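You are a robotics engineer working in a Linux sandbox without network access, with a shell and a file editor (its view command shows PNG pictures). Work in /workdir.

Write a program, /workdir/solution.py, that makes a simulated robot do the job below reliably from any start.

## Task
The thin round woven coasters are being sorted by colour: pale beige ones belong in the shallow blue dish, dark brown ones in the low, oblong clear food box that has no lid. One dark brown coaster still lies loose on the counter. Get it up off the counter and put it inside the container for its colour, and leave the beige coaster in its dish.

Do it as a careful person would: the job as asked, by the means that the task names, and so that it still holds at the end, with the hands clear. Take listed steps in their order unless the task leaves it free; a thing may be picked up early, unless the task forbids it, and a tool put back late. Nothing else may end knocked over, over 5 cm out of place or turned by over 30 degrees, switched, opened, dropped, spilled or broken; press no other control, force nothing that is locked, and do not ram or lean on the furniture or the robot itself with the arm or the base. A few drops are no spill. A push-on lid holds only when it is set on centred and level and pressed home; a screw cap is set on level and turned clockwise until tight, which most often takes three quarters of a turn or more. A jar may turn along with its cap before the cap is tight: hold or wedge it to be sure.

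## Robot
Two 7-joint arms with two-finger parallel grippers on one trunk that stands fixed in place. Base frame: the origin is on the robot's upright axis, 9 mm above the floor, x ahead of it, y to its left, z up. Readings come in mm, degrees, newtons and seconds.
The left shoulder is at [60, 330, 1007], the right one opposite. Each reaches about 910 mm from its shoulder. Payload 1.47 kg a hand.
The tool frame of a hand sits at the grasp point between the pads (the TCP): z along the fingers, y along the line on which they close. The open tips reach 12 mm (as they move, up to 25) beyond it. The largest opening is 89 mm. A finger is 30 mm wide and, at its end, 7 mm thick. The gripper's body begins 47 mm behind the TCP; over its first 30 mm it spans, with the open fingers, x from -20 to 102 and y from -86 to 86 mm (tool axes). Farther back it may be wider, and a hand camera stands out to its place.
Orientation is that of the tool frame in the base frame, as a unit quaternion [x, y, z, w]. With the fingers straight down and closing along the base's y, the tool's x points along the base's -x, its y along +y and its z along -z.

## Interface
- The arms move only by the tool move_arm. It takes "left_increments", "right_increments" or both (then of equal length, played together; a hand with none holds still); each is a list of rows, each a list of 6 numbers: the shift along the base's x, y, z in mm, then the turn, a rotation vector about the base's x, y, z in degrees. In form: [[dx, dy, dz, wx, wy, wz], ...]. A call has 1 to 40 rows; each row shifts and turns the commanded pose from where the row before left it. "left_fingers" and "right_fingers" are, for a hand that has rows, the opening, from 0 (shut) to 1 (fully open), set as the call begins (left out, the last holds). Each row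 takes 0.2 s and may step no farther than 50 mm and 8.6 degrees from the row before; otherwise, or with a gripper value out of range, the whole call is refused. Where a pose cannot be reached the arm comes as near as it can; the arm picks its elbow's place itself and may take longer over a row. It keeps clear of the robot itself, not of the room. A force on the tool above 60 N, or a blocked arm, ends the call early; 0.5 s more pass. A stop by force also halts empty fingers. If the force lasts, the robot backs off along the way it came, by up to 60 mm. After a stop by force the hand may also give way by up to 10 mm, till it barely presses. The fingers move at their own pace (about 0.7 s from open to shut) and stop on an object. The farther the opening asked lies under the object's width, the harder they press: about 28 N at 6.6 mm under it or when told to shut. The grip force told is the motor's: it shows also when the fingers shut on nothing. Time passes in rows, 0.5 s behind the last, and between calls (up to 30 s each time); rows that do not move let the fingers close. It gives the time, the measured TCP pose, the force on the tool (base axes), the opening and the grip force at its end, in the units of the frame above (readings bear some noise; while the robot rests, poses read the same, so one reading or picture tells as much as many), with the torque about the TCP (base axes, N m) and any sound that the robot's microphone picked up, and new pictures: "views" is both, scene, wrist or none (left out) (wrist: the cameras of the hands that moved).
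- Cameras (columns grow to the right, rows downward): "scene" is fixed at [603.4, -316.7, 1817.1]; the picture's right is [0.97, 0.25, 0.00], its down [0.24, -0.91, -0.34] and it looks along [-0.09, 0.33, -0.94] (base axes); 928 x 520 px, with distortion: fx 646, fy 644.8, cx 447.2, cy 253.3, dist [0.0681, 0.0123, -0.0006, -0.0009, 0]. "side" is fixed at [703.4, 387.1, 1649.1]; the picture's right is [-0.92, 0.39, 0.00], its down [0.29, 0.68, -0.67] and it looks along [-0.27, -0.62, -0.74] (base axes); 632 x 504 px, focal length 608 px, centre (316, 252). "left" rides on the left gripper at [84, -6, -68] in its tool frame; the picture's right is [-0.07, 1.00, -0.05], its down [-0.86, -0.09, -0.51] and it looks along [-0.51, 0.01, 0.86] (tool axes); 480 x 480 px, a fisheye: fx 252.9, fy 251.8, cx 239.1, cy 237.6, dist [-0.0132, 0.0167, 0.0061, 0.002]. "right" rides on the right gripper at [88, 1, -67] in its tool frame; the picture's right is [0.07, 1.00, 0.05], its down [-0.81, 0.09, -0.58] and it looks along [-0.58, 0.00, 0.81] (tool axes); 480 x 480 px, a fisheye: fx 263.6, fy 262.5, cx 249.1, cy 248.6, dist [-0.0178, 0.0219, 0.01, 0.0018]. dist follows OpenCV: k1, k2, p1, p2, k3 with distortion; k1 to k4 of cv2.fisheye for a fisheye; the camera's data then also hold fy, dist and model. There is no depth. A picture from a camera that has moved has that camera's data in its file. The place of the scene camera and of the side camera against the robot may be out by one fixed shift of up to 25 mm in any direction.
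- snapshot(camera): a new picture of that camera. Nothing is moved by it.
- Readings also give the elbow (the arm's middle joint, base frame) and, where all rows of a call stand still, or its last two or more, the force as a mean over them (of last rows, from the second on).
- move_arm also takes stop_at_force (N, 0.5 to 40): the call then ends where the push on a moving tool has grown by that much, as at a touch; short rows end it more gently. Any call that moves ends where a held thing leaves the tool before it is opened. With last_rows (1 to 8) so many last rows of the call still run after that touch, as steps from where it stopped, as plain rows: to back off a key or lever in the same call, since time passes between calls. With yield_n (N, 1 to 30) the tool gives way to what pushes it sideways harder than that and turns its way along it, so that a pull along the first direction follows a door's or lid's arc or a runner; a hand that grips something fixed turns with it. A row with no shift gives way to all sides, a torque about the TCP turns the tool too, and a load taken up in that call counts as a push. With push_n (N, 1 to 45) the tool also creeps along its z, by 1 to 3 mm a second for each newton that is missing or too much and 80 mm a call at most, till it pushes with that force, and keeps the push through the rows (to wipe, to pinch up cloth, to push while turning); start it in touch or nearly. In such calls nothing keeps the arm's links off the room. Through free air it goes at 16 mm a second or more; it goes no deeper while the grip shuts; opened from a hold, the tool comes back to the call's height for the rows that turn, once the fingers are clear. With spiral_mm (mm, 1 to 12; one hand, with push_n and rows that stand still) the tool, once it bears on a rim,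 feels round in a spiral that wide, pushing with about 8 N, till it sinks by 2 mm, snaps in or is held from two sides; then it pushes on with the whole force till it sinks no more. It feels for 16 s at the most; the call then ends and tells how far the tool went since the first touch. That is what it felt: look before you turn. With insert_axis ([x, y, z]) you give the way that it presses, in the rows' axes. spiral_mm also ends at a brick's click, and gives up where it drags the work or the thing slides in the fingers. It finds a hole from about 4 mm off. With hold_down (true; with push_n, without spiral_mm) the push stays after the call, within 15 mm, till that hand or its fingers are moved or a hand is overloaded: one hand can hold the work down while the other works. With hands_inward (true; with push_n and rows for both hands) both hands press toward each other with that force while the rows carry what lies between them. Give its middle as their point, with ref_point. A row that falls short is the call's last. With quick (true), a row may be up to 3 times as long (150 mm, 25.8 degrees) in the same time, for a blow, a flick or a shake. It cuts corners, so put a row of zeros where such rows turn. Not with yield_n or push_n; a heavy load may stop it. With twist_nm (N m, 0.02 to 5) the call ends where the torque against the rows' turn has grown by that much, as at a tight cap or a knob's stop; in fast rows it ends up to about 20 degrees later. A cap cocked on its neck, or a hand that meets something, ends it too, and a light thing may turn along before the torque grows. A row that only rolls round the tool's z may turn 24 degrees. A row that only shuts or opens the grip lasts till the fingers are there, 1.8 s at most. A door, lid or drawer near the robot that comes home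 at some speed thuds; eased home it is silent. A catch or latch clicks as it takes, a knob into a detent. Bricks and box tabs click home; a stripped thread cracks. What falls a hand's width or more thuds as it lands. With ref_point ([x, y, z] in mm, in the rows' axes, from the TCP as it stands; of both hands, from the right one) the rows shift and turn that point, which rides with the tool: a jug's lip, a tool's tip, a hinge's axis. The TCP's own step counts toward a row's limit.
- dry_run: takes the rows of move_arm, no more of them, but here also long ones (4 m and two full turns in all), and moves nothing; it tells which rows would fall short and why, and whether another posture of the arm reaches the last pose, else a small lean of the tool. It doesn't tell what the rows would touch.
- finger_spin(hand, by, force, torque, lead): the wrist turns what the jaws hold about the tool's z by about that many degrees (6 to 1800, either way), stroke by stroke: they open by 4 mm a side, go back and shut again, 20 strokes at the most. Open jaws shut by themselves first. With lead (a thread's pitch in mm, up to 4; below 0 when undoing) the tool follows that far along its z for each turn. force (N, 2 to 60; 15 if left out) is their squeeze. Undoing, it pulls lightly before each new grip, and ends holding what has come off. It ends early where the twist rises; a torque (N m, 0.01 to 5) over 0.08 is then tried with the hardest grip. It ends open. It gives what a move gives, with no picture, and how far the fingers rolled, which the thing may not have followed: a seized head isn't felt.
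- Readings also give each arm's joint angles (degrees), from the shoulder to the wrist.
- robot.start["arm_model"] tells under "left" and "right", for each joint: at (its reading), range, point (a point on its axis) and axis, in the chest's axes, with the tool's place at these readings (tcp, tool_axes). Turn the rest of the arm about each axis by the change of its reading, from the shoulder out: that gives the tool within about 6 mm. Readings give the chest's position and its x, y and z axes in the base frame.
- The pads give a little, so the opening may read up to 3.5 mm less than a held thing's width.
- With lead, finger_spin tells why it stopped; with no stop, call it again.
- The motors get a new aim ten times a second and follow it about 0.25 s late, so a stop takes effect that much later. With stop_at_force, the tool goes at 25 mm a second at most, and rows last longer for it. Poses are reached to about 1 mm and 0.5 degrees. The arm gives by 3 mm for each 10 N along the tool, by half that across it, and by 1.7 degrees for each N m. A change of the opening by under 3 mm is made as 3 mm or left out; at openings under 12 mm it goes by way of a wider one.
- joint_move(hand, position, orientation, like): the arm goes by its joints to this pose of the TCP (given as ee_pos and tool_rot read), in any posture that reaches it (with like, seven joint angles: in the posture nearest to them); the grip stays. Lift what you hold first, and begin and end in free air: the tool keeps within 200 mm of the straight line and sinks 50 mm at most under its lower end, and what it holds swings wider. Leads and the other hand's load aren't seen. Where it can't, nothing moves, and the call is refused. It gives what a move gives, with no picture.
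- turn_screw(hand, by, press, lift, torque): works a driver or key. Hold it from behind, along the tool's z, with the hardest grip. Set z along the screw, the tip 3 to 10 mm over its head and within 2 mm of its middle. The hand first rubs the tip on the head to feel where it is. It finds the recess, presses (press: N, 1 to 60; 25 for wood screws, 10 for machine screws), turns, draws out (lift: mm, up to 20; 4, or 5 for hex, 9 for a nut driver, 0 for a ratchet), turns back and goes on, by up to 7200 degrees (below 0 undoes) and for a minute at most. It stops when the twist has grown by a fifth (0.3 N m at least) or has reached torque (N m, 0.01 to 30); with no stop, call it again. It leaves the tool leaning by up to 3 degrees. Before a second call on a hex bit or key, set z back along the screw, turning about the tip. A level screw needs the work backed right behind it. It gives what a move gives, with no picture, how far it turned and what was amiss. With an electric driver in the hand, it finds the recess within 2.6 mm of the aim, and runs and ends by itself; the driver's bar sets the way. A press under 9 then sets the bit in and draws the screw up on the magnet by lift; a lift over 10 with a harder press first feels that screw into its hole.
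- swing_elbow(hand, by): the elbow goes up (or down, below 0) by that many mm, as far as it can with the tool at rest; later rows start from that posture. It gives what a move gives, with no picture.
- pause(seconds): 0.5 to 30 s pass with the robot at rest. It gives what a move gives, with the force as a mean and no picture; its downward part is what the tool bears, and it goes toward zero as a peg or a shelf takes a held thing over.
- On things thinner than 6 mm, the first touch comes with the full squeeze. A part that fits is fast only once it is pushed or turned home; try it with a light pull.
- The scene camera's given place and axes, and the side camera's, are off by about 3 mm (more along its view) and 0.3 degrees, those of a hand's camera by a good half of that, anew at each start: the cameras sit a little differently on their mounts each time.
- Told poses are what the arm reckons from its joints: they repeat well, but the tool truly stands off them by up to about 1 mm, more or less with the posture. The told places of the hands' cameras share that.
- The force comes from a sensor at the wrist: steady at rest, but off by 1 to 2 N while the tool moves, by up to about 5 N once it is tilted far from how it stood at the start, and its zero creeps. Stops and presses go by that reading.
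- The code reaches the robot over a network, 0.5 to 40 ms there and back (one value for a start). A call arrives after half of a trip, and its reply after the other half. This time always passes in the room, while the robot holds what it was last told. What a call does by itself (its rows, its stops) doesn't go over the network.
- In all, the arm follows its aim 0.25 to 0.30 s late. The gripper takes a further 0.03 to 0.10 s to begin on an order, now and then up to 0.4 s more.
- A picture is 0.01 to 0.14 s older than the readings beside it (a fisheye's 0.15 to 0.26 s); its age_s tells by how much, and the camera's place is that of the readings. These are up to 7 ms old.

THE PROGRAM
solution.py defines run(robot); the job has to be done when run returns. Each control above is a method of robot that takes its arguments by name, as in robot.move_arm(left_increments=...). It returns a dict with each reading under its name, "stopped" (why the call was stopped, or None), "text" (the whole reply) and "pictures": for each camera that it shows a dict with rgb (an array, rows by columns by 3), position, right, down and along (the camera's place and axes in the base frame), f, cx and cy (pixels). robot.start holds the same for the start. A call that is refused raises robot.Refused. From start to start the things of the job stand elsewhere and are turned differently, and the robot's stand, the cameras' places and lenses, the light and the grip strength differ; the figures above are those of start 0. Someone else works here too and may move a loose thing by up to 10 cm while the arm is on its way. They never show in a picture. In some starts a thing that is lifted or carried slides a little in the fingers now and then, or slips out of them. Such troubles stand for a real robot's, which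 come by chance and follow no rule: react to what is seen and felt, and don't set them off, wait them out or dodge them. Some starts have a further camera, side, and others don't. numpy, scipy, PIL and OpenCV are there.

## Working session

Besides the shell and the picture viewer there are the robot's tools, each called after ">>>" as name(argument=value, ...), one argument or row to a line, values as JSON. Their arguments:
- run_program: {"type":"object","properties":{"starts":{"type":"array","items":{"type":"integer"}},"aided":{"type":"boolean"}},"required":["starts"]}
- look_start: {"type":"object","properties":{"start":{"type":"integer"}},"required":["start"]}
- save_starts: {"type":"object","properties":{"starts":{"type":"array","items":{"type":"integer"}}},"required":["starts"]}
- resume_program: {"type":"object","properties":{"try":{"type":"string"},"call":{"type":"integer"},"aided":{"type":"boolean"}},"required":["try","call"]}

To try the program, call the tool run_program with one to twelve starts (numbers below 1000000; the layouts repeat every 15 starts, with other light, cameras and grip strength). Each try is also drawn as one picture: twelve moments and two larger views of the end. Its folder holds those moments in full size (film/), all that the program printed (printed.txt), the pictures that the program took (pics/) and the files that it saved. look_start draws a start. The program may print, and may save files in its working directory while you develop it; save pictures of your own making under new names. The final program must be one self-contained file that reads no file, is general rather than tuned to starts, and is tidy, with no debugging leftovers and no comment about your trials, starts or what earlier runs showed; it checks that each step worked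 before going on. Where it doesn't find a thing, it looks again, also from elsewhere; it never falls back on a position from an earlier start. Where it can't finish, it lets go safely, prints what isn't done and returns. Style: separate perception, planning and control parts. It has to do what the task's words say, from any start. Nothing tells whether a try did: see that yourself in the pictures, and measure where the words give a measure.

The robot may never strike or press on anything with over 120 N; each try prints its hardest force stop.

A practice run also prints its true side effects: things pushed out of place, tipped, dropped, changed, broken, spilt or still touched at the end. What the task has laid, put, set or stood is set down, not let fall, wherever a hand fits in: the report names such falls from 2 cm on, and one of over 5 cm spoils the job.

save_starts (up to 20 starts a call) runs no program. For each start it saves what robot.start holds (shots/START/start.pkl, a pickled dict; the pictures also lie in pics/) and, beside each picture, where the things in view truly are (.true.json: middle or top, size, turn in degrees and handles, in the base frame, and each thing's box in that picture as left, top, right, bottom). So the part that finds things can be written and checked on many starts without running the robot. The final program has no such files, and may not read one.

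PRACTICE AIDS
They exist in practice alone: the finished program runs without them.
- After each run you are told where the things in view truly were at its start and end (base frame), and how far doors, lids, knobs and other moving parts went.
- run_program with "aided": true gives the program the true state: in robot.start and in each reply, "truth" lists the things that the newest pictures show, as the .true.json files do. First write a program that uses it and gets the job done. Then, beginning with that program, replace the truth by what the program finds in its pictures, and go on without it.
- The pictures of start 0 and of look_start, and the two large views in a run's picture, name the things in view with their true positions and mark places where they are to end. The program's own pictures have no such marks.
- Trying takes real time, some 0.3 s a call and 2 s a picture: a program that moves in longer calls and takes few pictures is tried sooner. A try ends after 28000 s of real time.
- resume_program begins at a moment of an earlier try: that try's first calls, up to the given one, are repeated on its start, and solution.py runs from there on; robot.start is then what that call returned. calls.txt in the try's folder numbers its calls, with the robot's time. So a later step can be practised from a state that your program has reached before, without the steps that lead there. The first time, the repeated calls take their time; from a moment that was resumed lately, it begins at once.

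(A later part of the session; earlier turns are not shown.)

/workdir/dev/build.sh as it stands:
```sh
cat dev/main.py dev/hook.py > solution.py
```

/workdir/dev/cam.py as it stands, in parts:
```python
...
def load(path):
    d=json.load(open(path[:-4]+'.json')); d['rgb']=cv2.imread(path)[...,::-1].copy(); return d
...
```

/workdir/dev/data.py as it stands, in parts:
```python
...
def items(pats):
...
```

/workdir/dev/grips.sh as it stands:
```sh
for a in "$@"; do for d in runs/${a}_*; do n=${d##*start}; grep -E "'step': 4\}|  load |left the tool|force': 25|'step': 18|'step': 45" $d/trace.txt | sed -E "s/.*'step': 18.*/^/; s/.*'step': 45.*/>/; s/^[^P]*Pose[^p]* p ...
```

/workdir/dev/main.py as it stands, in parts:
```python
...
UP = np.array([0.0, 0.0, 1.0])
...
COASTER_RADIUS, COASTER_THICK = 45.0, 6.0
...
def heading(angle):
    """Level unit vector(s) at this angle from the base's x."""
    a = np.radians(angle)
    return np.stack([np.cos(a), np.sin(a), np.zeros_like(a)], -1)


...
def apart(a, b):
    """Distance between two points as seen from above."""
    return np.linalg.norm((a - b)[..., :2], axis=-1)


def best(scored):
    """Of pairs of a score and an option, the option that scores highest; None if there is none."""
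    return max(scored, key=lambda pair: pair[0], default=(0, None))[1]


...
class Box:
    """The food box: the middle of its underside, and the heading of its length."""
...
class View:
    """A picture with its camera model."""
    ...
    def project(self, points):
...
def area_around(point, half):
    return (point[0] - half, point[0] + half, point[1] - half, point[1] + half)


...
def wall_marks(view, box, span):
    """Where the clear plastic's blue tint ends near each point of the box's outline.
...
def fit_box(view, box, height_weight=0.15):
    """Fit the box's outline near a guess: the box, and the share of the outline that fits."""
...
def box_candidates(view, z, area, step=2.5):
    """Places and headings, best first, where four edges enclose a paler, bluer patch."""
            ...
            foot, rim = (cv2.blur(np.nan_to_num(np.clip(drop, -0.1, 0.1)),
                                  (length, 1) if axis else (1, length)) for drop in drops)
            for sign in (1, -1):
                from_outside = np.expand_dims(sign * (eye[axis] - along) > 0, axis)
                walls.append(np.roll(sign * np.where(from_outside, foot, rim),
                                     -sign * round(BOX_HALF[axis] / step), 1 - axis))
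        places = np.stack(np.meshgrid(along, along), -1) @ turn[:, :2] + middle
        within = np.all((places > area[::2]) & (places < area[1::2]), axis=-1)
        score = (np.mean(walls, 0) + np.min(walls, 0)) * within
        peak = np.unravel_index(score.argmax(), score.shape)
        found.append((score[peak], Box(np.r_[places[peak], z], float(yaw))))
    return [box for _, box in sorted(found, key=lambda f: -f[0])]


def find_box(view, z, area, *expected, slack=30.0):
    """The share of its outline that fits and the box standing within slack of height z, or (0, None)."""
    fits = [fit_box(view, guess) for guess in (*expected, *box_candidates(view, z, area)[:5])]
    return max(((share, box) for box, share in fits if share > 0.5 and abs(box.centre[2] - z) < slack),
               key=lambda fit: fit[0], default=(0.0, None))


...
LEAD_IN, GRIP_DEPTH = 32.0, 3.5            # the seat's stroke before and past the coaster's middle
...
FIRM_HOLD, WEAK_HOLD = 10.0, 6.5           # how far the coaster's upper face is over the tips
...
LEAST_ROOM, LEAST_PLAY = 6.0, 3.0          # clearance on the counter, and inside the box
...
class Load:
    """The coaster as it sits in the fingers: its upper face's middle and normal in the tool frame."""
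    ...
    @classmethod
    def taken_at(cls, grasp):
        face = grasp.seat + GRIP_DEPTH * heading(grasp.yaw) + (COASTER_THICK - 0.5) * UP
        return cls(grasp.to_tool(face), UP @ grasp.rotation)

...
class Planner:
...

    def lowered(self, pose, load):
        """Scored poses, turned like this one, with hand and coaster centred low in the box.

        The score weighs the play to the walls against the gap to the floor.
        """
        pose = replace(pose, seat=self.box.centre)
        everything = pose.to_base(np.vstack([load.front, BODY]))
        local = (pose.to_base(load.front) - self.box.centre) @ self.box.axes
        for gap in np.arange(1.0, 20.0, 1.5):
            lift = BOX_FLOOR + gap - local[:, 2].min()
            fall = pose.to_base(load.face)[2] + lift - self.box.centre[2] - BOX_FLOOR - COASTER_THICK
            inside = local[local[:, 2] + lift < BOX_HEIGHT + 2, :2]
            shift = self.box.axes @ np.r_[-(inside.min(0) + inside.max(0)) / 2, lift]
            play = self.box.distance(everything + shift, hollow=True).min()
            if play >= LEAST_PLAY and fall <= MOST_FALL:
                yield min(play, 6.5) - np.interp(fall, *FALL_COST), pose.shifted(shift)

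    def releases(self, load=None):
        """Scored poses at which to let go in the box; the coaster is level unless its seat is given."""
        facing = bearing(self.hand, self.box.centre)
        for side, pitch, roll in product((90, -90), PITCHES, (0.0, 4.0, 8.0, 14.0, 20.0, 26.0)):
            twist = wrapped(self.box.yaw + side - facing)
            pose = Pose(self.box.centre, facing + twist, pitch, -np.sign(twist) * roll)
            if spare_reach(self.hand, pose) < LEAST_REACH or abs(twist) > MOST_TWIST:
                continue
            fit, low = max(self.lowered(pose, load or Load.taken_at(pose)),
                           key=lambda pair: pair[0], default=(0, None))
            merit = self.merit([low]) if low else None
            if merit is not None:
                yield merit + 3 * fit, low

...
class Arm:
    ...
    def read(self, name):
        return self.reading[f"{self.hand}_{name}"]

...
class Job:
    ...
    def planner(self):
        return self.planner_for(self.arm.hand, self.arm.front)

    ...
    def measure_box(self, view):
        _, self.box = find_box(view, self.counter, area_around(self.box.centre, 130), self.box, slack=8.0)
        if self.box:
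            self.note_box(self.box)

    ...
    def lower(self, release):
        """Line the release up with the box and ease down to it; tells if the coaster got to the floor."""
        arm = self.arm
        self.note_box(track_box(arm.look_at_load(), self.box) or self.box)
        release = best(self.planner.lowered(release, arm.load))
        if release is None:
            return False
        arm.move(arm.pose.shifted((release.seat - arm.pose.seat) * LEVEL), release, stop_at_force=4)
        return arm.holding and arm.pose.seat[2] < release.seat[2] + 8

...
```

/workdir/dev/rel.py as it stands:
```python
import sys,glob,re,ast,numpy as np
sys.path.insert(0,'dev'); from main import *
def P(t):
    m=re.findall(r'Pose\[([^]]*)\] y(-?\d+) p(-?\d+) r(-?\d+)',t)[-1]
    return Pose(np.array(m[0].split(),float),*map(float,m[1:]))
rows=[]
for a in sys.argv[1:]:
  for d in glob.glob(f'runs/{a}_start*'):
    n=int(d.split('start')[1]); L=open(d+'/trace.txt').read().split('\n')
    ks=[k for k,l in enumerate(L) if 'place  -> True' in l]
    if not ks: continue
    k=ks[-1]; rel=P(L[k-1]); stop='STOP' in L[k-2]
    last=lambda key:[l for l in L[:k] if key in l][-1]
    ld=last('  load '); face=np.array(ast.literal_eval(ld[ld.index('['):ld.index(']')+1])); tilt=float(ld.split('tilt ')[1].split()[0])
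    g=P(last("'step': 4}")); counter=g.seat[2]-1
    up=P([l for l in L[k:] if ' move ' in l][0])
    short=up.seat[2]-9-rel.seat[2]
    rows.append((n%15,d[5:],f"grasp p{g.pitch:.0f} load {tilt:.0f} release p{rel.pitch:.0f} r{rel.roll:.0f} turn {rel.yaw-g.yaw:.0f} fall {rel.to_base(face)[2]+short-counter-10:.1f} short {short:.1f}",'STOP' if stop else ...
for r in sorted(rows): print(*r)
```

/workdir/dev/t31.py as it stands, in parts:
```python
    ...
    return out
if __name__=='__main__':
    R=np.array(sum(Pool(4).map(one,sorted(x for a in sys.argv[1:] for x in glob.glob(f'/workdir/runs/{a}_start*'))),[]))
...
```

```bash
cd /workdir && python3 - <<'E'
s=open('dev/main.py').read()
def rep(a,b):
    global s
    assert s.count(a)==1,a
    s=s.replace(a,b)
rep('''    def taken_at(cls, grasp):
        face = grasp.seat + GRIP_DEPTH * heading(grasp.yaw) + (COASTER_THICK - 0.5) * UP
''','''    def taken_at(cls, grasp, hold=COASTER_THICK - 0.5):
        face = grasp.seat + GRIP_DEPTH * heading(grasp.yaw) + hold * UP
''')
rep('load or Load.taken_at(pose)),','load or Load.taken_at(pose, FIRM_HOLD)),')
rep('def lowered(self, pose, load):','def lowered(self, pose, load, least_play=LEAST_PLAY):')
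rep('if play >= LEAST_PLAY and','if play >= least_play and')
rep('best(self.planner.lowered(release, arm.load))','best(self.planner.lowered(release, arm.load, least_play=0.5))')
open('dev/main.py','w').write(s)
E
awk 'length>110' dev/main.py; sh dev/build.sh; python3 dev/falltest2.py | cut -c1-50
```

```text
L2 left grasp 35 level release 35.0 -0.0 19 -15:19
L2 right grasp 35 level release 20.0 0.0 35 -15:15
L11 left grasp 35 level release 25.0 8.0 23 -15:17
L11 right grasp 35 level release 15.0 -4.0 36 -15:
L5 left grasp 15 level release 10.0 4.0 40 -15:15.
L4 right grasp 35 level release 20.0 -0.0 38 -15:1
L4 left None
L9 left grasp 35 level release 20.0 0.0 37 -15:15.
L10 left grasp 35 level release 25.0 -0.0 33 -15:1
L10 left grasp 20 level release 25.0 -0.0 33 -15:1
L8 left None
L3 left grasp 10 level release 10.0 -0.0 43 -15:15
L14 left None
```

>>> run_program(
  starts=[3002,3017,1007,251,221,245,266,257,272,260,265,264],
  aided=true,
)

```text
start 3002: the program ran to its end; ended at 82 s after 48 calls; force stops 0; side effects: none; picture: runs/065_start3002/film.png
truly, at the start (base frame, mm): woven coaster middle [682.0, 147.0, 928.0], turned 30.0 degrees; foodbox top [762.0, -87.0, 929.0], turned -116.0 degrees
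truly, at the end (base frame, mm): woven coaster middle [760.0, -86.0, 932.0], turned -37.0 degrees; foodbox top [762.0, -87.0, 929.0], turned -116.0 degrees
The dark coaster has been set down in the food box.

start 3017: the program ran to its end; ended at 82 s after 48 calls; force stops 0; side effects: none; picture: runs/065_start3017/film.png
truly, at the start (base frame, mm): woven coaster middle [682.0, 147.0, 928.0], turned 30.0 degrees; foodbox top [762.0, -87.0, 929.0], turned -116.0 degrees
truly, at the end (base frame, mm): woven coaster middle [761.0, -86.0, 932.0], turned -37.0 degrees; foodbox top [762.0, -87.0, 929.0], turned -116.0 degrees
The dark coaster has been set down in the food box.

start 1007: the program ran to its end; ended at 75 s after 44 calls; force stops 0; side effects: none; picture: runs/065_start1007/film.png
truly, at the start (base frame, mm): woven coaster middle [682.0, 147.0, 928.0], turned 30.0 degrees; foodbox top [762.0, -87.0, 929.0], turned -116.0 degrees
truly, at the end (base frame, mm): woven coaster middle [764.0, -79.0, 932.0], turned -37.0 degrees; foodbox top [762.0, -87.0, 929.0], turned -116.0 degrees
The dark coaster has been set down in the food box.

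start 251: the program ran to its end; ended at 89 s after 45 calls; force stops 0; side effects: none; picture: runs/065_start251/film.png
truly, at the start (base frame, mm): woven coaster middle [679.0, 104.0, 931.0], turned -176.0 degrees; foodbox top [711.0, -35.0, 932.0], turned -180.0 degrees
truly, at the end (base frame, mm): woven coaster middle [720.0, -34.0, 935.0], turned -169.0 degrees; foodbox top [711.0, -35.0, 932.0], turned -180.0 degrees
The dark coaster has been set down in the food box.

start 221: the program ran to its end; ended at 98 s after 50 calls; force stops 0; side effects: none; picture: runs/065_start221/film.png
truly, at the start (base frame, mm): woven coaster middle [679.0, 104.0, 931.0], turned -176.0 degrees; foodbox top [711.0, -35.0, 932.0], turned -180.0 degrees
truly, at the end (base frame, mm): woven coaster middle [727.0, -36.0, 935.0], turned -169.0 degrees; foodbox top [711.0, -35.0, 932.0], turned -180.0 degrees
The dark coaster has been set down in the food box.

start 245: the program ran to its end; ended at 95 s after 53 calls; force stops 0; side effects: none; picture: runs/065_start245/film.png
truly, at the start (base frame, mm): woven coaster middle [607.0, 144.0, 925.0], turned -92.0 degrees; foodbox top [596.0, -119.0, 926.0], turned -4.0 degrees; food box middle [596.0, -119.0, 955.0], turned -4.0 degrees
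truly, at the end (base frame, mm): woven coaster middle [595.0, -119.0, 929.0], turned -149.0 degrees; foodbox top [596.0, -119.0, 926.0], turned -4.0 degrees; food box middle [596.0, -119.0, 955.0], turned -4.0 degrees; woven coaster middle [708.0, 385.0, 936.0], turned -90.0 degrees; shallow dish middle [708.0, 385.0, 937.0], turned -90.0 degrees
The dark coaster has been set down in the food box.

start 266: the program ran to its end; ended at 150 s after 85 calls; force stops 0; side effects: none; picture: runs/065_start266/film.png
truly, at the start (base frame, mm): woven coaster middle [679.0, 104.0, 931.0], turned -176.0 degrees; foodbox top [711.0, -35.0, 932.0], turned -180.0 degrees; food box middle [711.0, -35.0, 960.0], turned -180.0 degrees
truly, at the end (base frame, mm): woven coaster middle [714.0, -33.0, 935.0], turned 147.0 degrees; foodbox top [711.0, -35.0, 932.0], turned -180.0 degrees
The dark coaster has been set down in the food box.

start 257: the program ran to its end; ended at 82 s after 46 calls; force stops 0; side effects: none; picture: runs/065_start257/film.png
truly, at the start (base frame, mm): woven coaster middle [682.0, 147.0, 928.0], turned 30.0 degrees; foodbox top [762.0, -87.0, 929.0], turned -116.0 degrees
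truly, at the end (base frame, mm): woven coaster middle [760.0, -86.0, 932.0], turned -37.0 degrees; foodbox top [762.0, -87.0, 929.0], turned -116.0 degrees
The dark coaster has been set down in the food box.

start 272: the program ran to its end; ended at 85 s after 49 calls; force stops 0; side effects: none; picture: runs/065_start272/film.png
truly, at the start (base frame, mm): woven coaster middle [682.0, 147.0, 928.0], turned 30.0 degrees; foodbox top [762.0, -87.0, 929.0], turned -116.0 degrees
truly, at the end (base frame, mm): woven coaster middle [763.0, -79.0, 932.0], turned -37.0 degrees; foodbox top [762.0, -87.0, 929.0], turned -116.0 degrees
The dark coaster has been set down in the food box.

start 260: the program ran to its end; ended at 154 s after 85 calls; force stops 0; side effects: none; picture: runs/065_start260/film.png
truly, at the start (base frame, mm): woven coaster middle [607.0, 144.0, 925.0], turned -92.0 degrees; foodbox top [596.0, -119.0, 926.0], turned -4.0 degrees; food box middle [596.0, -119.0, 955.0], turned -4.0 degrees
truly, at the end (base frame, mm): woven coaster middle [605.0, -119.0, 929.0], turned -127.0 degrees; foodbox top [596.0, -119.0, 926.0], turned -4.0 degrees; food box middle [596.0, -119.0, 955.0], turned -4.0 degrees; woven coaster middle [708.0, 385.0, 936.0], turned -90.0 degrees; shallow dish middle [708.0, 385.0, 937.0], turned -90.0 degrees
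truly, parts that move: igniter button slides from 0 (shut) to 4 (open) mm: -0 at the start, -0 to -0 on the way, -0 at the end
The dark coaster has been set down in the food box.

start 265: the program ran to its end; ended at 90 s after 52 calls; force stops 0; side effects: none; picture: runs/065_start265/film.png
truly, at the start (base frame, mm): woven coaster middle [811.0, 138.0, 922.0], turned -75.0 degrees; foodbox top [692.0, -116.0, 923.0], turned 76.0 degrees
truly, at the end (base frame, mm): woven coaster middle [690.0, -116.0, 926.0], turned -48.0 degrees; foodbox top [692.0, -116.0, 923.0], turned 76.0 degrees; food box middle [692.0, -116.0, 951.0], turned 76.0 degrees
The dark coaster has been set down in the food box.

start 264: the program ran to its end; ended at 89 s after 46 calls; force stops 0; side effects: none; picture: runs/065_start264/film.png
truly, at the start (base frame, mm): woven coaster middle [779.0, 96.0, 932.0], turned -124.0 degrees; foodbox top [641.0, -143.0, 933.0], turned -150.0 degrees
truly, at the end (base frame, mm): woven coaster middle [639.0, -142.0, 936.0], turned 154.0 degrees; foodbox top [641.0, -143.0, 933.0], turned -150.0 degrees; food box middle [641.0, -143.0, 962.0], turned -150.0 degrees
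truly, parts that move: blender pulse button slides from 0 (shut) to 4 (open) mm: -0 at the start, -0 to -0 on the way, -0 at the end
The dark coaster has been set down in the food box.
```

```bash
cd /workdir && cp dev/main.py solution.py; python3 dev/sum.py 065; sh dev/grips.sh 065| sed -E 's/\([^)]*T\)//g'; python3 dev/rel.py 065
```

```text
065_start221 L11 rl survey pick place free  end[16. -1.  3.] | 
065_start245 L5 l survey pick! put_back pick place free  coaster[607.0, 144.0]->[613.0, 61.0] end[-1.  0.  3.] | 
065_start251 L11 l survey pick place free  end[9. 1. 3.] | 
065_start257 L2 r survey pick track! place free  end[-2.  1.  3.] | 
065_start260 L5 l survey! survey pick place! free put_back pick place free  end[9. 0. 3.] | 
065_start264 L9 l survey pick place free  end[-2.  1.  3.] | 
065_start265 L10 l survey pick place free  end[-2.  0.  3.] | 
065_start266 L11 l survey pick! put_back pick place! free put_back pick place free  coaster[679.0, 104.0]->[772.0, 134.0] end[3. 2. 3.] | 
065_start272 L2 r survey pick track! place free  end[1. 8. 3.] | 
065_start1007 L2 r survey pick track! place free  end[2. 8. 3.] | 
065_start3002 L2 r survey pick track! place free  end[-2.  1.  3.] | 
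065_start3017 L2 r survey pick track! place free  end[-1.  1.  3.] | 
L2 065_start257 | p35  6.1@35  6.8@35  8.5@30  8.9@30 ^ 8.7@30 > 6.2@35 ^ 
L2 065_start272 | p35  5.7@30  6.7@30  6.8@35  7.3@35 ^ 7.1@35 > 7.2@35 ^ 
L2 065_start1007 | p35  5.6@35  6.6@35  6.9@35  7.1@35 ^ 7.2@35 > 7.5@30 ^ 
L2 065_start3002 | p35  6.2@30  7.9@30  8.5@30  9.5@30 ^ 9.5@30 > 9.0@30 ^ 
L2 065_start3017 | p35  6.4@30  7.4@30  8.0@30  9.4@30 ^ 8.8@30 > 8.4@30 ^ 
L5 065_start245 ^ | p15  8.3@10  8.6@10  11.0@10 ^ 10.9@10 > 12.0@10 ^ 
L5 065_start260 | p15  6.8@10  8.7@10  11.7@5 ^ 3.2@0 ^ | p15  6.9@10  8.2@10  13.4@10 ^ 8.1@10 > 8.4@5 ^ 
L9 065_start264 | p35  6.2@35  7.4@35  9.2@35  10.8@35 ^ 10.4@35 > 10.9@35 ^ 
L10 065_start265 | p35  5.7@35  5.9@35  6.1@35  6.0@35  6.2@35  5.9@35  6.6@35 ^ 5.4@35 > 5.6@35 ^ 
L11 065_start221 | p35  6.0@30  8.1@30  9.4@30  9.1@30 ^ 9.4@30 > 9.5@30 ^ 
L11 065_start251 | p35  6.7@35  9.3@30  9.7@30  10.2@30 ^ 10.6@30 > 9.5@30 ^ 
L11 065_start266 ^ | p30  5.7@30  6.2@30  8.5@25  8.6@25 ^ 2.9@25 ^ | p35  6.1@35  7.1@30  8.6@30  8.7@30 ^ 7.1@30 > 7.8@30 ^ 
2 065_start1007 grasp p35 load 30 release p20 r4 turn -68 fall 14.7 short -0.7 
2 065_start257 grasp p35 load 35 release p20 r0 turn -68 fall 13.2 short 0.8 
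2 065_start272 grasp p35 load 35 release p20 r4 turn -67 fall 14.1 short -0.1 
2 065_start3002 grasp p35 load 30 release p20 r0 turn -67 fall 14.4 short -0.3 
2 065_start3017 grasp p35 load 30 release p20 r0 turn -67 fall 14.7 short -0.1 
5 065_start245 grasp p15 load 10 release p10 r0 turn -54 fall 16.4 short 0.3 
5 065_start260 grasp p15 load 5 release p5 r4 turn -37 fall 13.9 short -0.8 
9 065_start264 grasp p35 load 35 release p20 r0 turn -83 fall 17.0 short 0.1 
10 065_start265 grasp p35 load 35 release p25 r-0 turn 26 fall 13.7 short 0.5 
11 065_start221 grasp p35 load 30 release p25 r8 turn 7 fall 16.3 short 0.3 
11 065_start251 grasp p35 load 30 release p25 r4 turn 7 fall 16.2 short -0.6 
11 065_start266 grasp p35 load 30 release p30 r0 turn -40 fall 16.3 short -0.2 
```

```bash
cd /workdir && cp dev/main.py dev/main_v13.py; sed -n '1,/survey  -> True/p' runs/065_start260/trace.txt | grep -v "true " | cut -c1-150; ls runs/065_start260/pics | head -30; grep -l "survey  -> False" runs/0[3-6]*/trace.txt
```

```text
   6.6 move (Pose[ 430.  330. 1207.] y0 p55 r0) -> True [0.01s]
  13.2 move (Pose[ 430. -330. 1207.] y0 p55 r0) -> True [0.01s]
  13.2 find_coaster  -> [608.19, 141.94, 931.2] [0.16s]
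  13.2 find_box  -> (0.00, None) [0.62s]
  13.2 find_box  -> (0.90, Box[ 601.5 -113.2  917.3] 175.6) [0.62s]
  13.2 find_box  -> (0.75, Box[ 586.6 -122.5  941.2] 176.6) [0.70s]
  13.2 find_box  -> (0.60, Box[ 589.2 -160.9  911.6] -3.1) [0.74s]
  13.2 agreed_box  -> Box[ 586.6 -122.5  941.2] 176.6 [0.00s]
       hand left
  20.3 move (Pose[ 522.1  -67.1 1018.3] y-41 p15 r0) -> True [0.01s]
  22.8 move (Pose[ 527.8  169.5 1018.3] y-19 p15 r0) -> True [0.00s]
  22.8 find_coaster  -> [607.6, 141.2, 928.46] [0.02s]
  22.8 find_box  -> (0.00, None) [0.10s]
  22.8 survey  -> False [3.11s]
  25.7 move (Pose[ 430.  330. 1207.] y0 p55 r0) -> True [0.00s]
  27.3 move (Pose[ 407.7  456.5 1207. ] y20 p55 r0) -> True [0.00s]
  28.8 move (Pose[ 407.7 -203.5 1207. ] y20 p55 r0) -> True [0.00s]
  28.8 find_coaster  -> [608.31, 143.17, 931.19] [0.15s]
  28.8 find_box  -> (0.00, None) [0.56s]
  28.8 find_box  -> (0.99, Box[ 600.6 -116.9  917.6] -4.1) [0.57s]
  28.8 find_box  -> (0.75, Box[ 586.3 -122.5  941.9] 176.7) [0.64s]
  28.8 find_box  -> (0.58, Box[ 589.1 -159.3  913. ] -3.0) [0.63s]
  28.8 agreed_box  -> Box[ 600.6 -116.9  917.6] -4.1 [0.00s]
       hand left
  37.2 move (Pose[ 535.1  -62.7 1018.3] y-40 p15 r0) -> True [0.01s]
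  39.7 move (Pose[ 527.9  170.6 1018.3] y-19 p15 r0) -> True [0.00s]
  39.7 find_coaster  -> [607.25, 141.36, 929.6] [0.02s]
  39.7 find_box  -> (0.71, Box[ 595.3 -122.3  921.6] -3.7) [0.13s]
  39.7 survey  -> True [2.88s]
000_left.json
000_left.png
000_right.json
000_right.png
000_scene.json
000_scene.png
000_side.json
000_side.png
005_left.json
005_left.png
006_right.json
006_right.png
007_scene.json
007_scene.png
008_side.json
008_side.png
011_left.json
011_left.png
013_left.json
013_left.png
018_left.json
018_left.png
019_right.json
019_right.png
020_scene.json
020_scene.png
021_side.json
021_side.png
025_left.json
025_left.png
runs/035_start125/trace.txt
runs/041_start185/trace.txt
runs/065_start260/trace.txt
```

```bash
cd /workdir && grep -c "survey  -> False" runs/035_start125/trace.txt runs/041_start185/trace.txt; for d in 035_start125 041_start185; do sed -n '1,/survey  -> True/p' runs/$d/trace.txt | grep -v "true " | cut -c1-110; done; cat > dev/l5.py <<'E'
import sys,pickle,numpy as np
sys.path.insert(0,'dev'); from main import *
from PIL import Image,ImageDraw
ims=[]
for d in ['065_start260','035_start125','041_start185','065_start245']:
    L=pickle.load(open(f'runs/{d}/log.pkl','rb'))
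    P=[r['pictures']['left'] for r in L if 'left' in r['pictures'] and r['pictures']['left']['position'][2]<1200]
    p=P[0]; v=View(p); true=Box(np.array([596,-119,922.]),-4)
    b,s=fit_box(v,true); print(d,b,s)
    for g in box_candidates(v,922,area_around(true.centre,130))[:5]:
        b2,s2=fit_box(v,g); print('   ',g.centre.round(),g.yaw,b2.centre.round(1),round(b2.yaw),round(s2,2))
    im=Image.fromarray(np.asarray(p['rgb'],np.uint8)); dr=ImageDraw.Draw(im)
    m,seen=wall_marks(v,b,3.0)
    for (x,y),ok in zip(v.project(m).reshape(-1,2),seen.ravel()): dr.ellipse((x-1,y-1,x+1,y+1),fill=(0,255,0) if ok else (255,0,0))
    ims.append(np.array(im))
Image.fromarray(np.hstack(ims)).save('dev/l5.png')
E
python3 dev/l5.py
```

```text
runs/035_start125/trace.txt:3
runs/041_start185/trace.txt:1
   6.6 move (Pose[ 430.  330. 1207.] y0 p55 r0) -> True [0.01s]
  13.2 move (Pose[ 430. -330. 1207.] y0 p55 r0) -> True [0.01s]
  13.2 find_coaster  -> [607.84, 144.55, 930.31] [0.20s]
  13.2 find_box  -> (0.66, Box[ 589.3 -114.2  933.2] -3.0) [0.78s]
  13.2 find_box  -> (0.99, Box[ 601.4 -112.1  915.8] -3.8) [0.80s]
  13.2 find_box  -> (0.74, Box[ 604.6 -130.2  926.6] -3.8) [0.82s]
  13.2 find_box  -> (0.94, Box[ 597.6 -116.2  929.3] -3.8) [0.80s]
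  13.2 agreed_box  -> Box[ 601.4 -112.1  915.8] -3.8 [0.00s]
       hand left
  20.5 move (Pose[ 535.6  -58.3 1017.4] y-39 p15 r0) -> True [0.01s]
  23.0 move (Pose[ 527.3  171.8 1017.4] y-19 p15 r0) -> True [0.00s]
  23.0 find_coaster  -> [608.0, 143.57, 929.28] [0.03s]
  23.0 find_box  -> (0.72, Box[ 596.5 -119.8  922.9] -3.7) [0.19s]
  23.0 survey  -> True [3.85s]
   6.6 move (Pose[ 430.  330. 1207.] y0 p55 r0) -> True [0.01s]
  13.2 move (Pose[ 430. -330. 1207.] y0 p55 r0) -> True [0.01s]
  13.2 find_coaster  -> [611.67, 147.91, 927.63] [0.19s]
  13.2 find_box  -> (0.61, Box[ 587.4 -102.3  939.7] -2.5) [0.73s]
  13.2 find_box  -> (0.80, Box[ 600.2 -111.2  912.6] -3.7) [0.72s]
  13.2 find_box  -> (0.75, Box[ 602.2 -119.   928.6] 176.4) [0.76s]
  13.2 find_box  -> (0.82, Box[593.  -99.8 915.6] 176.2) [0.71s]
  13.2 agreed_box  -> Box[593.  -99.8 915.6] 176.2 [0.00s]
       hand left
  20.8 move (Pose[ 526.8  -46.5 1014.8] y-39 p15 r0) -> True [0.01s]
  23.3 move (Pose[ 531.   174.5 1014.8] y-18 p15 r0) -> True [0.00s]
  23.3 find_coaster  -> [611.27, 146.06, 926.84] [0.02s]
  23.3 find_box  -> (0.00, None) [0.13s]
  23.3 survey  -> False [3.45s]
  26.1 move (Pose[ 430.  330. 1207.] y0 p55 r0) -> True [0.00s]
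  27.6 move (Pose[ 407.7  456.5 1207. ] y20 p55 r0) -> True [0.00s]
  29.2 move (Pose[ 407.7 -203.5 1207. ] y20 p55 r0) -> True [0.00s]
  29.2 find_coaster  -> [610.03, 148.97, 928.43] [0.18s]
  29.2 find_box  -> (0.00, None) [0.71s]
  29.2 find_box  -> (0.96, Box[ 600.4 -115.6  913.5] 175.9) [0.71s]
  29.2 find_box  -> (0.75, Box[ 602.4 -119.4  926.9] -3.7) [0.73s]
  29.2 find_box  -> (0.83, Box[ 594.4 -104.6  920.1] -1.9) [0.68s]
  29.2 agreed_box  -> Box[ 600.4 -115.6  913.5] 175.9 [0.00s]
       hand left
  38.0 move (Pose[ 534.9  -61.6 1015.6] y-40 p15 r0) -> True [0.01s]
  41.3 move (Pose[ 529.3  175.5 1015.6] y-18 p15 r0) -> True [0.00s]
  41.3 find_coaster  -> [611.09, 146.43, 926.9] [0.02s]
  41.3 find_box  -> (0.71, Box[ 600.  -119.1  919.8] 176.4) [0.15s]
  41.3 survey  -> True [3.37s]
065_start260 Box(centre=array([ 595.26532405, -122.27913103,  921.4469397 ]), yaw=np.float64(-3.649859738195914)) 0.6875
    [507.   5. 922.] 90.0 [507.3   4.7 922. ] 90 0.0
    [512.   4. 922.] 96.0 [511.5   4.  922. ] 96 0.0
    [508.   1. 922.] 102.0 [507.9   1.5 922. ] 102 0.0
    [473. -12. 922.] 36.0 [466.5 -17.1 922.9] 48 0.0
    [476. -14. 922.] 30.0 [476.  -13.8 922. ] 30 0.0
035_start125 Box(centre=array([ 596.44408018, -119.78446883,  923.01693832]), yaw=np.float64(-3.638941907001716)) 0.7083333333333334
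    [ 590. -117.  922.] 174.0 [ 596.4 -119.8  923. ] 176 0.71
    [ 590. -116.  922.] 168.0 [ 596.4 -119.8  923. ] 176 0.71
    [ 590. -110.  922.] 162.0 [ 596.5 -119.8  923. ] 176 0.71
    [ 589. -114.  922.] 156.0 [ 596.4 -119.8  923. ] 176 0.71
    [521.   8. 922.] 96.0 [521.2   7.5 922. ] 96 0.0
041_start185 Box(centre=array([ 599.9515017 , -118.85303688,  919.81672817]), yaw=np.float64(-3.523319983146194)) 0.6770833333333334
    [ 580. -118.  922.] 174.0 [ 589.  -118.2  919.8] 176 0.42
    [ 580. -118.  922.] 0.0 [ 594.6 -118.5  919.8] -4 0.42
    [470. -83. 922.] 90.0 [469.8 -82.8 922. ] 90 0.0
    [493.   9. 922.] 18.0 [492.6   8.9 922. ] 18 0.0
    [517.   6. 922.] 102.0 [517.1   6.  922. ] 102 0.0
065_start245 Box(centre=array([ 596.96120921, -119.8116511 ,  919.51879393]), yaw=np.float64(-3.6543243980164246)) 0.7083333333333334
    [ 592. -120.  922.] 174.0 [ 597.  -119.8  919.5] 176 0.71
    [ 593. -117.  922.] 168.0 [ 597.  -119.8  919.5] 176 0.71
    [ 592. -120.  922.] 0.0 [ 597.  -119.8  919.5] -4 0.71
    [ 595. -120.  922.] 162.0 [ 597.  -119.8  919.5] 176 0.71
    [ 587. -121.  922.] 6.0 [ 597.  -119.8  919.5] -4 0.71
```

View /workdir/dev/l5.png

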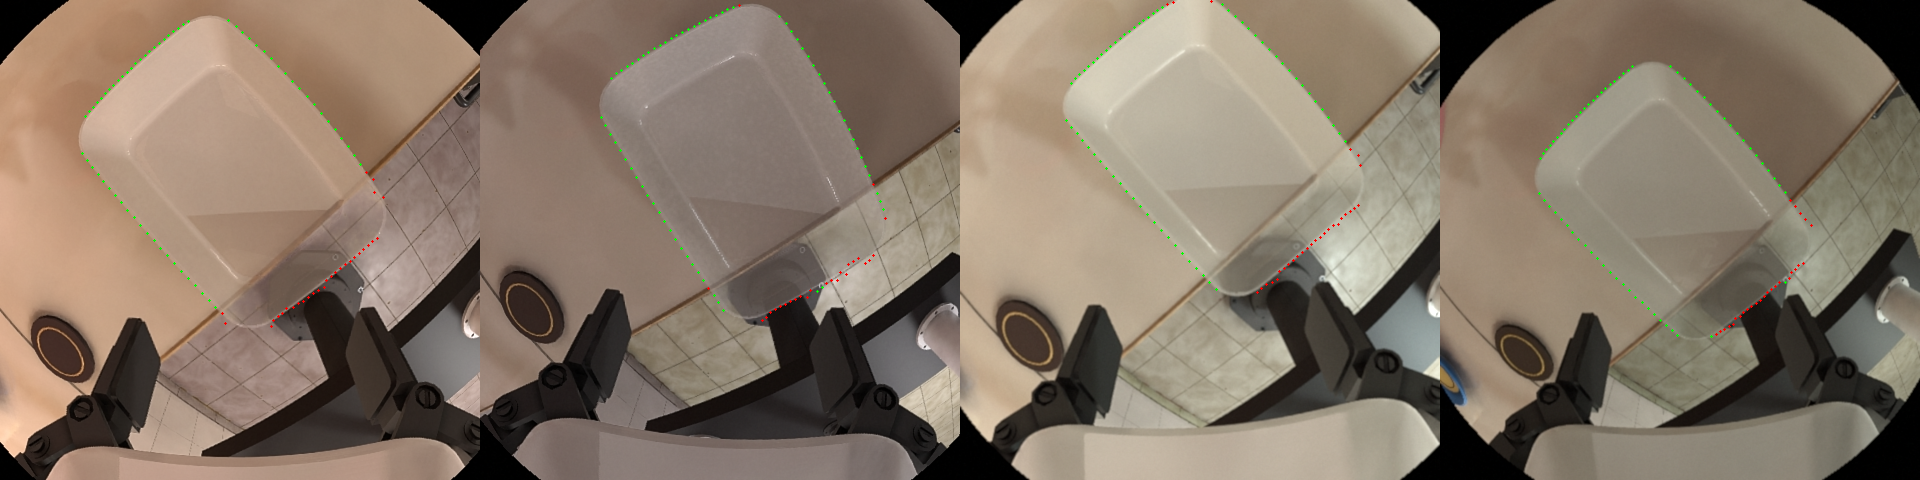

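```bash
cd /workdir && nproc && cat > dev/boxtest3.py <<'E'
import sys,pickle,glob,numpy as np,types
from multiprocessing import Pool
import cv2; cv2.setNumThreads(1)
src=open('dev/main.py').read()
def mod(name,s):
    m=types.ModuleType(name); sys.modules[name]=m; exec(s,m.__dict__); return m
A=mod('A',src); B=mod('B',src.replace('np.min(walls, 0)','np.sort(walls, 0)[1]'))
def one(d):
    try: L=pickle.load(open(d+'/log.pkl','rb'))
    except Exception: return []
    T=None
    for r in L:
        t=r.get('truth') or []
        if isinstance(t,dict): t=t.get('things',[])
        for x in t:
            if x['name']=='foodbox' and T is None: T=x
    if T is None: return []
    c=np.array(T['top'],float)-[0,0,4]; out=[]
    for k,r in enumerate(L[:5]+L[-1:]):
        (cam,p),=r['pictures'].items()
        close=p['position'][2]<1200
        if close and np.hypot(*(np.array(p['position'])-c)[:2])>120: continue
        res=[]
        for M in (A,B):
            v=M.View(p)
            s,b=M.find_box(v,c[2],M.area_around(c+[10,-15,0],130),slack=8.0) if close else M.find_box(v,c[2],M.WORK_AREA)
            res.append('none' if b is None else 'ok' if M.apart(b.centre,c)<(8 if close else 45) else 'WRONG')
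        out.append((d,'close' if close else cam,*res))
    return out
if __name__=='__main__':
    ds=[d for a in ('035','039','041','042','046','047','048','049','055','065') for d in glob.glob(f'runs/{a}_*')]
    with Pool(4) as p: R=sum(p.map(one,ds),[])
    from collections import Counter
    for k,v in sorted(Counter(r[1:] for r in R).items()): print(k,v)
    for r in R:
        if r[1]=='close' and r[3]!='ok' or r[3]=='WRONG': print(r)
E
OMP_NUM_THREADS=1 timeout 570 python3 dev/boxtest3.py
```

```text
2
('close', 'none', 'none') 2
('close', 'none', 'ok') 4
('close', 'ok', 'none') 1
('close', 'ok', 'ok') 221
('left', 'WRONG', 'WRONG') 3
('left', 'WRONG', 'none') 1
('left', 'WRONG', 'ok') 1
('left', 'none', 'WRONG') 1
('left', 'none', 'none') 7
('left', 'none', 'ok') 2
('left', 'ok', 'WRONG') 2
('left', 'ok', 'ok') 103
('right', 'ok', 'ok') 120
('scene', 'ok', 'ok') 120
('side', 'WRONG', 'WRONG') 1
('side', 'WRONG', 'ok') 1
('side', 'none', 'none') 1
('side', 'ok', 'ok') 117
('runs/035_start121', 'close', 'ok', 'none')
('runs/035_start129', 'close', 'none', 'none')
('runs/039_start159', 'left', 'WRONG', 'WRONG')
('runs/039_start159', 'close', 'none', 'none')
('runs/039_start164', 'left', 'ok', 'WRONG')
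('runs/042_start200', 'left', 'none', 'WRONG')
('runs/042_start200', 'side', 'WRONG', 'WRONG')
('runs/047_start164', 'left', 'ok', 'WRONG')
('runs/048_start225', 'left', 'WRONG', 'WRONG')
('runs/055_start249', 'left', 'WRONG', 'WRONG')
```

```bash
cd /workdir && python3 - <<'E'
s=open('dev/main.py').read()
a='''        _, self.box = find_box(view, self.counter, area_around(self.box.centre, 130), self.box, slack=8.0)
'''
b='''        near = np.r_[self.box.centre[:2], self.counter]
        guesses = [Box(near + (x, y, 0), self.box.yaw) for x, y in product((0, 13, -13), repeat=2)]
        _, self.box = find_box(view, self.counter, area_around(near, 130), *guesses, slack=8.0)
'''
assert s.count(a)==1
open('dev/main.py','w').write(s.replace(a,b))
t=open('dev/boxtest3.py').read()
t=t.replace("A=mod('A',src); B=mod('B',src.replace('np.min(walls, 0)','np.sort(walls, 0)[1]'))","A=mod('A',open('dev/main_v13.py').read()); B=mod('B',src)")
t=t.replace("        res=[]\n","        if not close: continue\n        res=[]; rng=np.random.default_rng(int(d.split('start')[1])+k); off=rng.uniform(-18,18,3); dy=rng.uniform(-2,2)\n")
t=t.replace("s,b=M.find_box(v,c[2],M.area_around(c+[10,-15,0],130),slack=8.0) if close else M.find_box(v,c[2],M.WORK_AREA)","J=object.__new__(M.Job); J.counter=c[2]; J.least_x=0; J.box=M.Box(c+off,T['yaw']+dy); J.measure_box(v); b=J.box")
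t=t.replace("8 if close","6 if close")
open('dev/boxtest4.py','w').write(t)
E
OMP_NUM_THREADS=1 timeout 570 python3 dev/boxtest4.py
```

```text
('close', 'WRONG', 'WRONG') 1
('close', 'WRONG', 'ok') 2
('close', 'none', 'none') 1
('close', 'none', 'ok') 4
('close', 'ok', 'ok') 220
('runs/039_start159', 'close', 'none', 'none')
('runs/046_start208', 'close', 'WRONG', 'WRONG')
```

```bash
cd /workdir && cat > dev/l5b.py <<'E'
import sys,pickle,numpy as np
sys.path.insert(0,'dev'); from main import *
from PIL import Image,ImageDraw
ims=[]
for d,true in [('039_start159',Box(np.array([641,-143,929.]),-150)),('046_start208',Box(np.array([623,-4,923.]),5))]:
    L=pickle.load(open(f'runs/{d}/log.pkl','rb'))
    for r in (L[4],L[-1]):
        p,=r['pictures'].values(); v=View(p)
        b,s=fit_box(v,true); print(d,b.centre.round(1),round(b.yaw,1),s)
        print('  ',sorted({(round(s2,2),*b2.centre.round().tolist()) for b2,s2 in (fit_box(v,Box(true.centre+(x,y,0),true.yaw)) for x,y in product(range(-24,25,6),repeat=2))})[-6:])
        im=Image.fromarray(np.asarray(p['rgb'],np.uint8)); dr=ImageDraw.Draw(im)
        m,seen=wall_marks(v,b,3.0)
        for (x,y),ok in zip(v.project(m).reshape(-1,2),seen.ravel()): dr.ellipse((x-1,y-1,x+1,y+1),fill=(0,255,0) if ok else (255,0,0))
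        ims.append(np.array(im))
Image.fromarray(np.hstack(ims)).save('dev/l5b.png')
E
python3 dev/l5b.py; grep find_box runs/046_start208/trace.txt runs/039_start159/trace.txt
```

```text
039_start159 [ 641.9 -143.2  920.2] -149.7 0.65625
   [(np.float64(0.47), 632.0, -142.0, 933.0), (np.float64(0.48), 629.0, -141.0, 937.0), (np.float64(0.49), 635.0, -142.0, 930.0), (np.float64(0.5), 639.0, -143.0, 924.0), (np.float64(0.66), 642.0, -143.0, 920.0), (np.float64(0.69), 643.0, -143.0, 920.0)]
039_start159 [ 641.9 -144.4  921.4] -149.7 0.6770833333333334
   [(np.float64(0.49), 666.0, -130.0, 921.0), (np.float64(0.5), 666.0, -130.0, 921.0), (np.float64(0.61), 640.0, -144.0, 924.0), (np.float64(0.67), 642.0, -144.0, 921.0), (np.float64(0.68), 642.0, -144.0, 921.0), (np.float64(0.69), 642.0, -144.0, 921.0)]
046_start208 [621.7  -5.3 920.7] 4.9 0.75
   [(np.float64(0.47), 604.0, -7.0, 921.0), (np.float64(0.47), 628.0, 13.0, 907.0), (np.float64(0.7), 637.0, -4.0, 921.0), (np.float64(0.71), 637.0, -4.0, 921.0), (np.float64(0.75), 622.0, -5.0, 921.0), (np.float64(0.75), 629.0, 2.0, 907.0)]
046_start208 [621.7  -5.6 920.3] 4.8 0.6979166666666666
   [(np.float64(0.48), 610.0, -7.0, 920.0), (np.float64(0.48), 628.0, 3.0, 909.0), (np.float64(0.7), 622.0, -6.0, 920.0), (np.float64(0.7), 635.0, -5.0, 920.0), (np.float64(0.73), 628.0, -0.0, 909.0), (np.float64(0.74), 628.0, 1.0, 909.0)]
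runs/046_start208/trace.txt:  13.1 find_box  -> (1.00, Box[630.1 -11.4 915.7] 4.8) [0.63s]
runs/046_start208/trace.txt:  13.1 find_box  -> (0.90, Box[628.4   7.1 914.8] 5.1) [0.63s]
runs/046_start208/trace.txt:  13.1 find_box  -> (0.76, Box[619.1   0.1 925.4] 4.9) [0.65s]
runs/046_start208/trace.txt:  13.1 find_box  -> (1.00, Box[628.3 -16.7 925.3] 4.7) [0.66s]
runs/046_start208/trace.txt:  23.7 find_box  -> (0.75, Box[621.7  -5.3 920.7] 4.9) [0.14s]
runs/046_start208/trace.txt:  72.8 find_box  -> (0.70, Box[622.1  -5.2 922.7] 4.8) [0.14s]
runs/039_start159/trace.txt:  13.1 find_box  -> (0.55, Box[1017.4  579.9  932.6] 94.0) [0.63s]
runs/039_start159/trace.txt:  13.1 find_box  -> (0.78, Box[ 647.  -136.8  921.8] 29.5) [0.63s]
runs/039_start159/trace.txt:  13.1 find_box  -> (0.70, Box[ 634.4 -150.9  942.6] 30.2) [0.71s]
runs/039_start159/trace.txt:  13.1 find_box  -> (0.66, Box[ 645.3 -131.   921.4] 30.3) [0.65s]
runs/039_start159/trace.txt:  23.0 find_box  -> (0.66, Box[ 641.9 -143.2  920.2] 30.3) [0.11s]
runs/039_start159/trace.txt:  93.3 find_box  -> (0.68, Box[ 643.1 -146.2  927. ] 30.3) [0.12s]
```

View /workdir/dev/l5b.png

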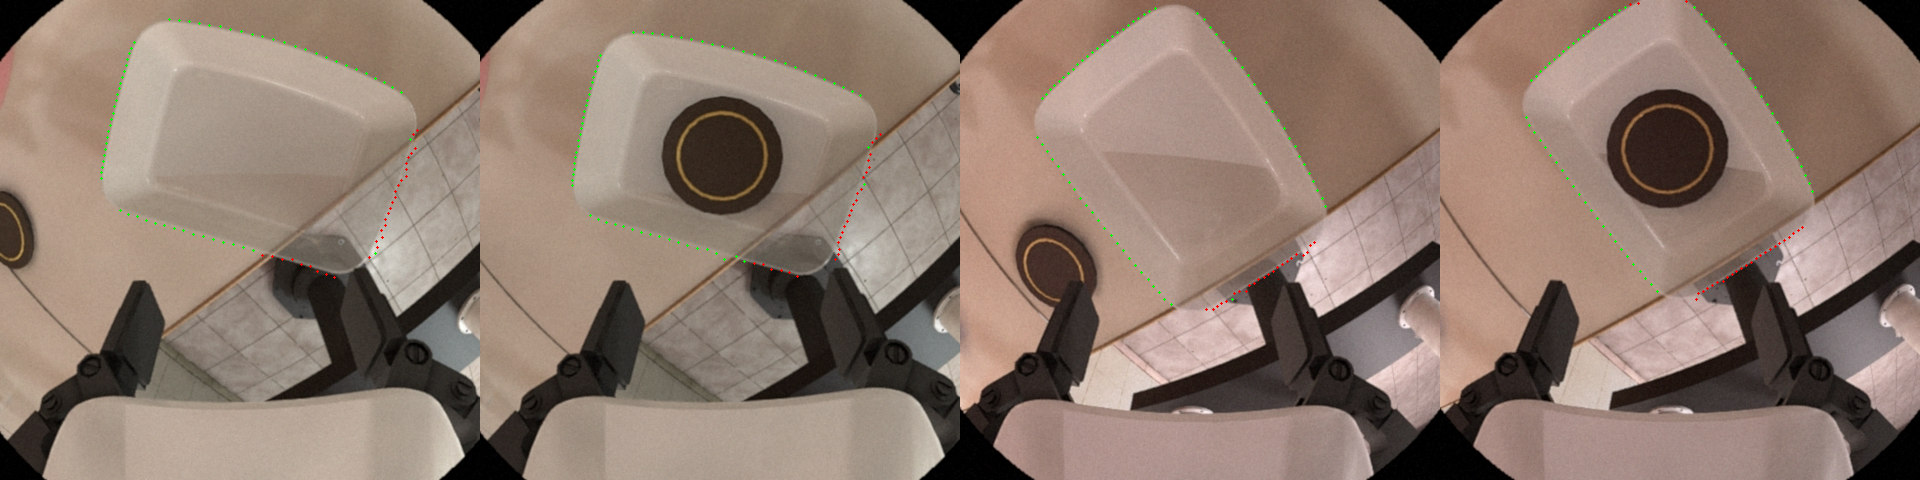

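```bash
cd /workdir && diff dev/main_v13.py dev/main.py; diff solution.py dev/main_v13.py && echo same; wc -l dev/main.py
```

```text
1006c1006,1008
<         _, self.box = find_box(view, self.counter, area_around(self.box.centre, 130), self.box, slack=8.0)
---
>         near = np.r_[self.box.centre[:2], self.counter]
>         guesses = [Box(near + (x, y, 0), self.box.yaw) for x, y in product((0, 13, -13), repeat=2)]
>         _, self.box = find_box(view, self.counter, area_around(near, 130), *guesses, slack=8.0)
same
1195 dev/main.py
```

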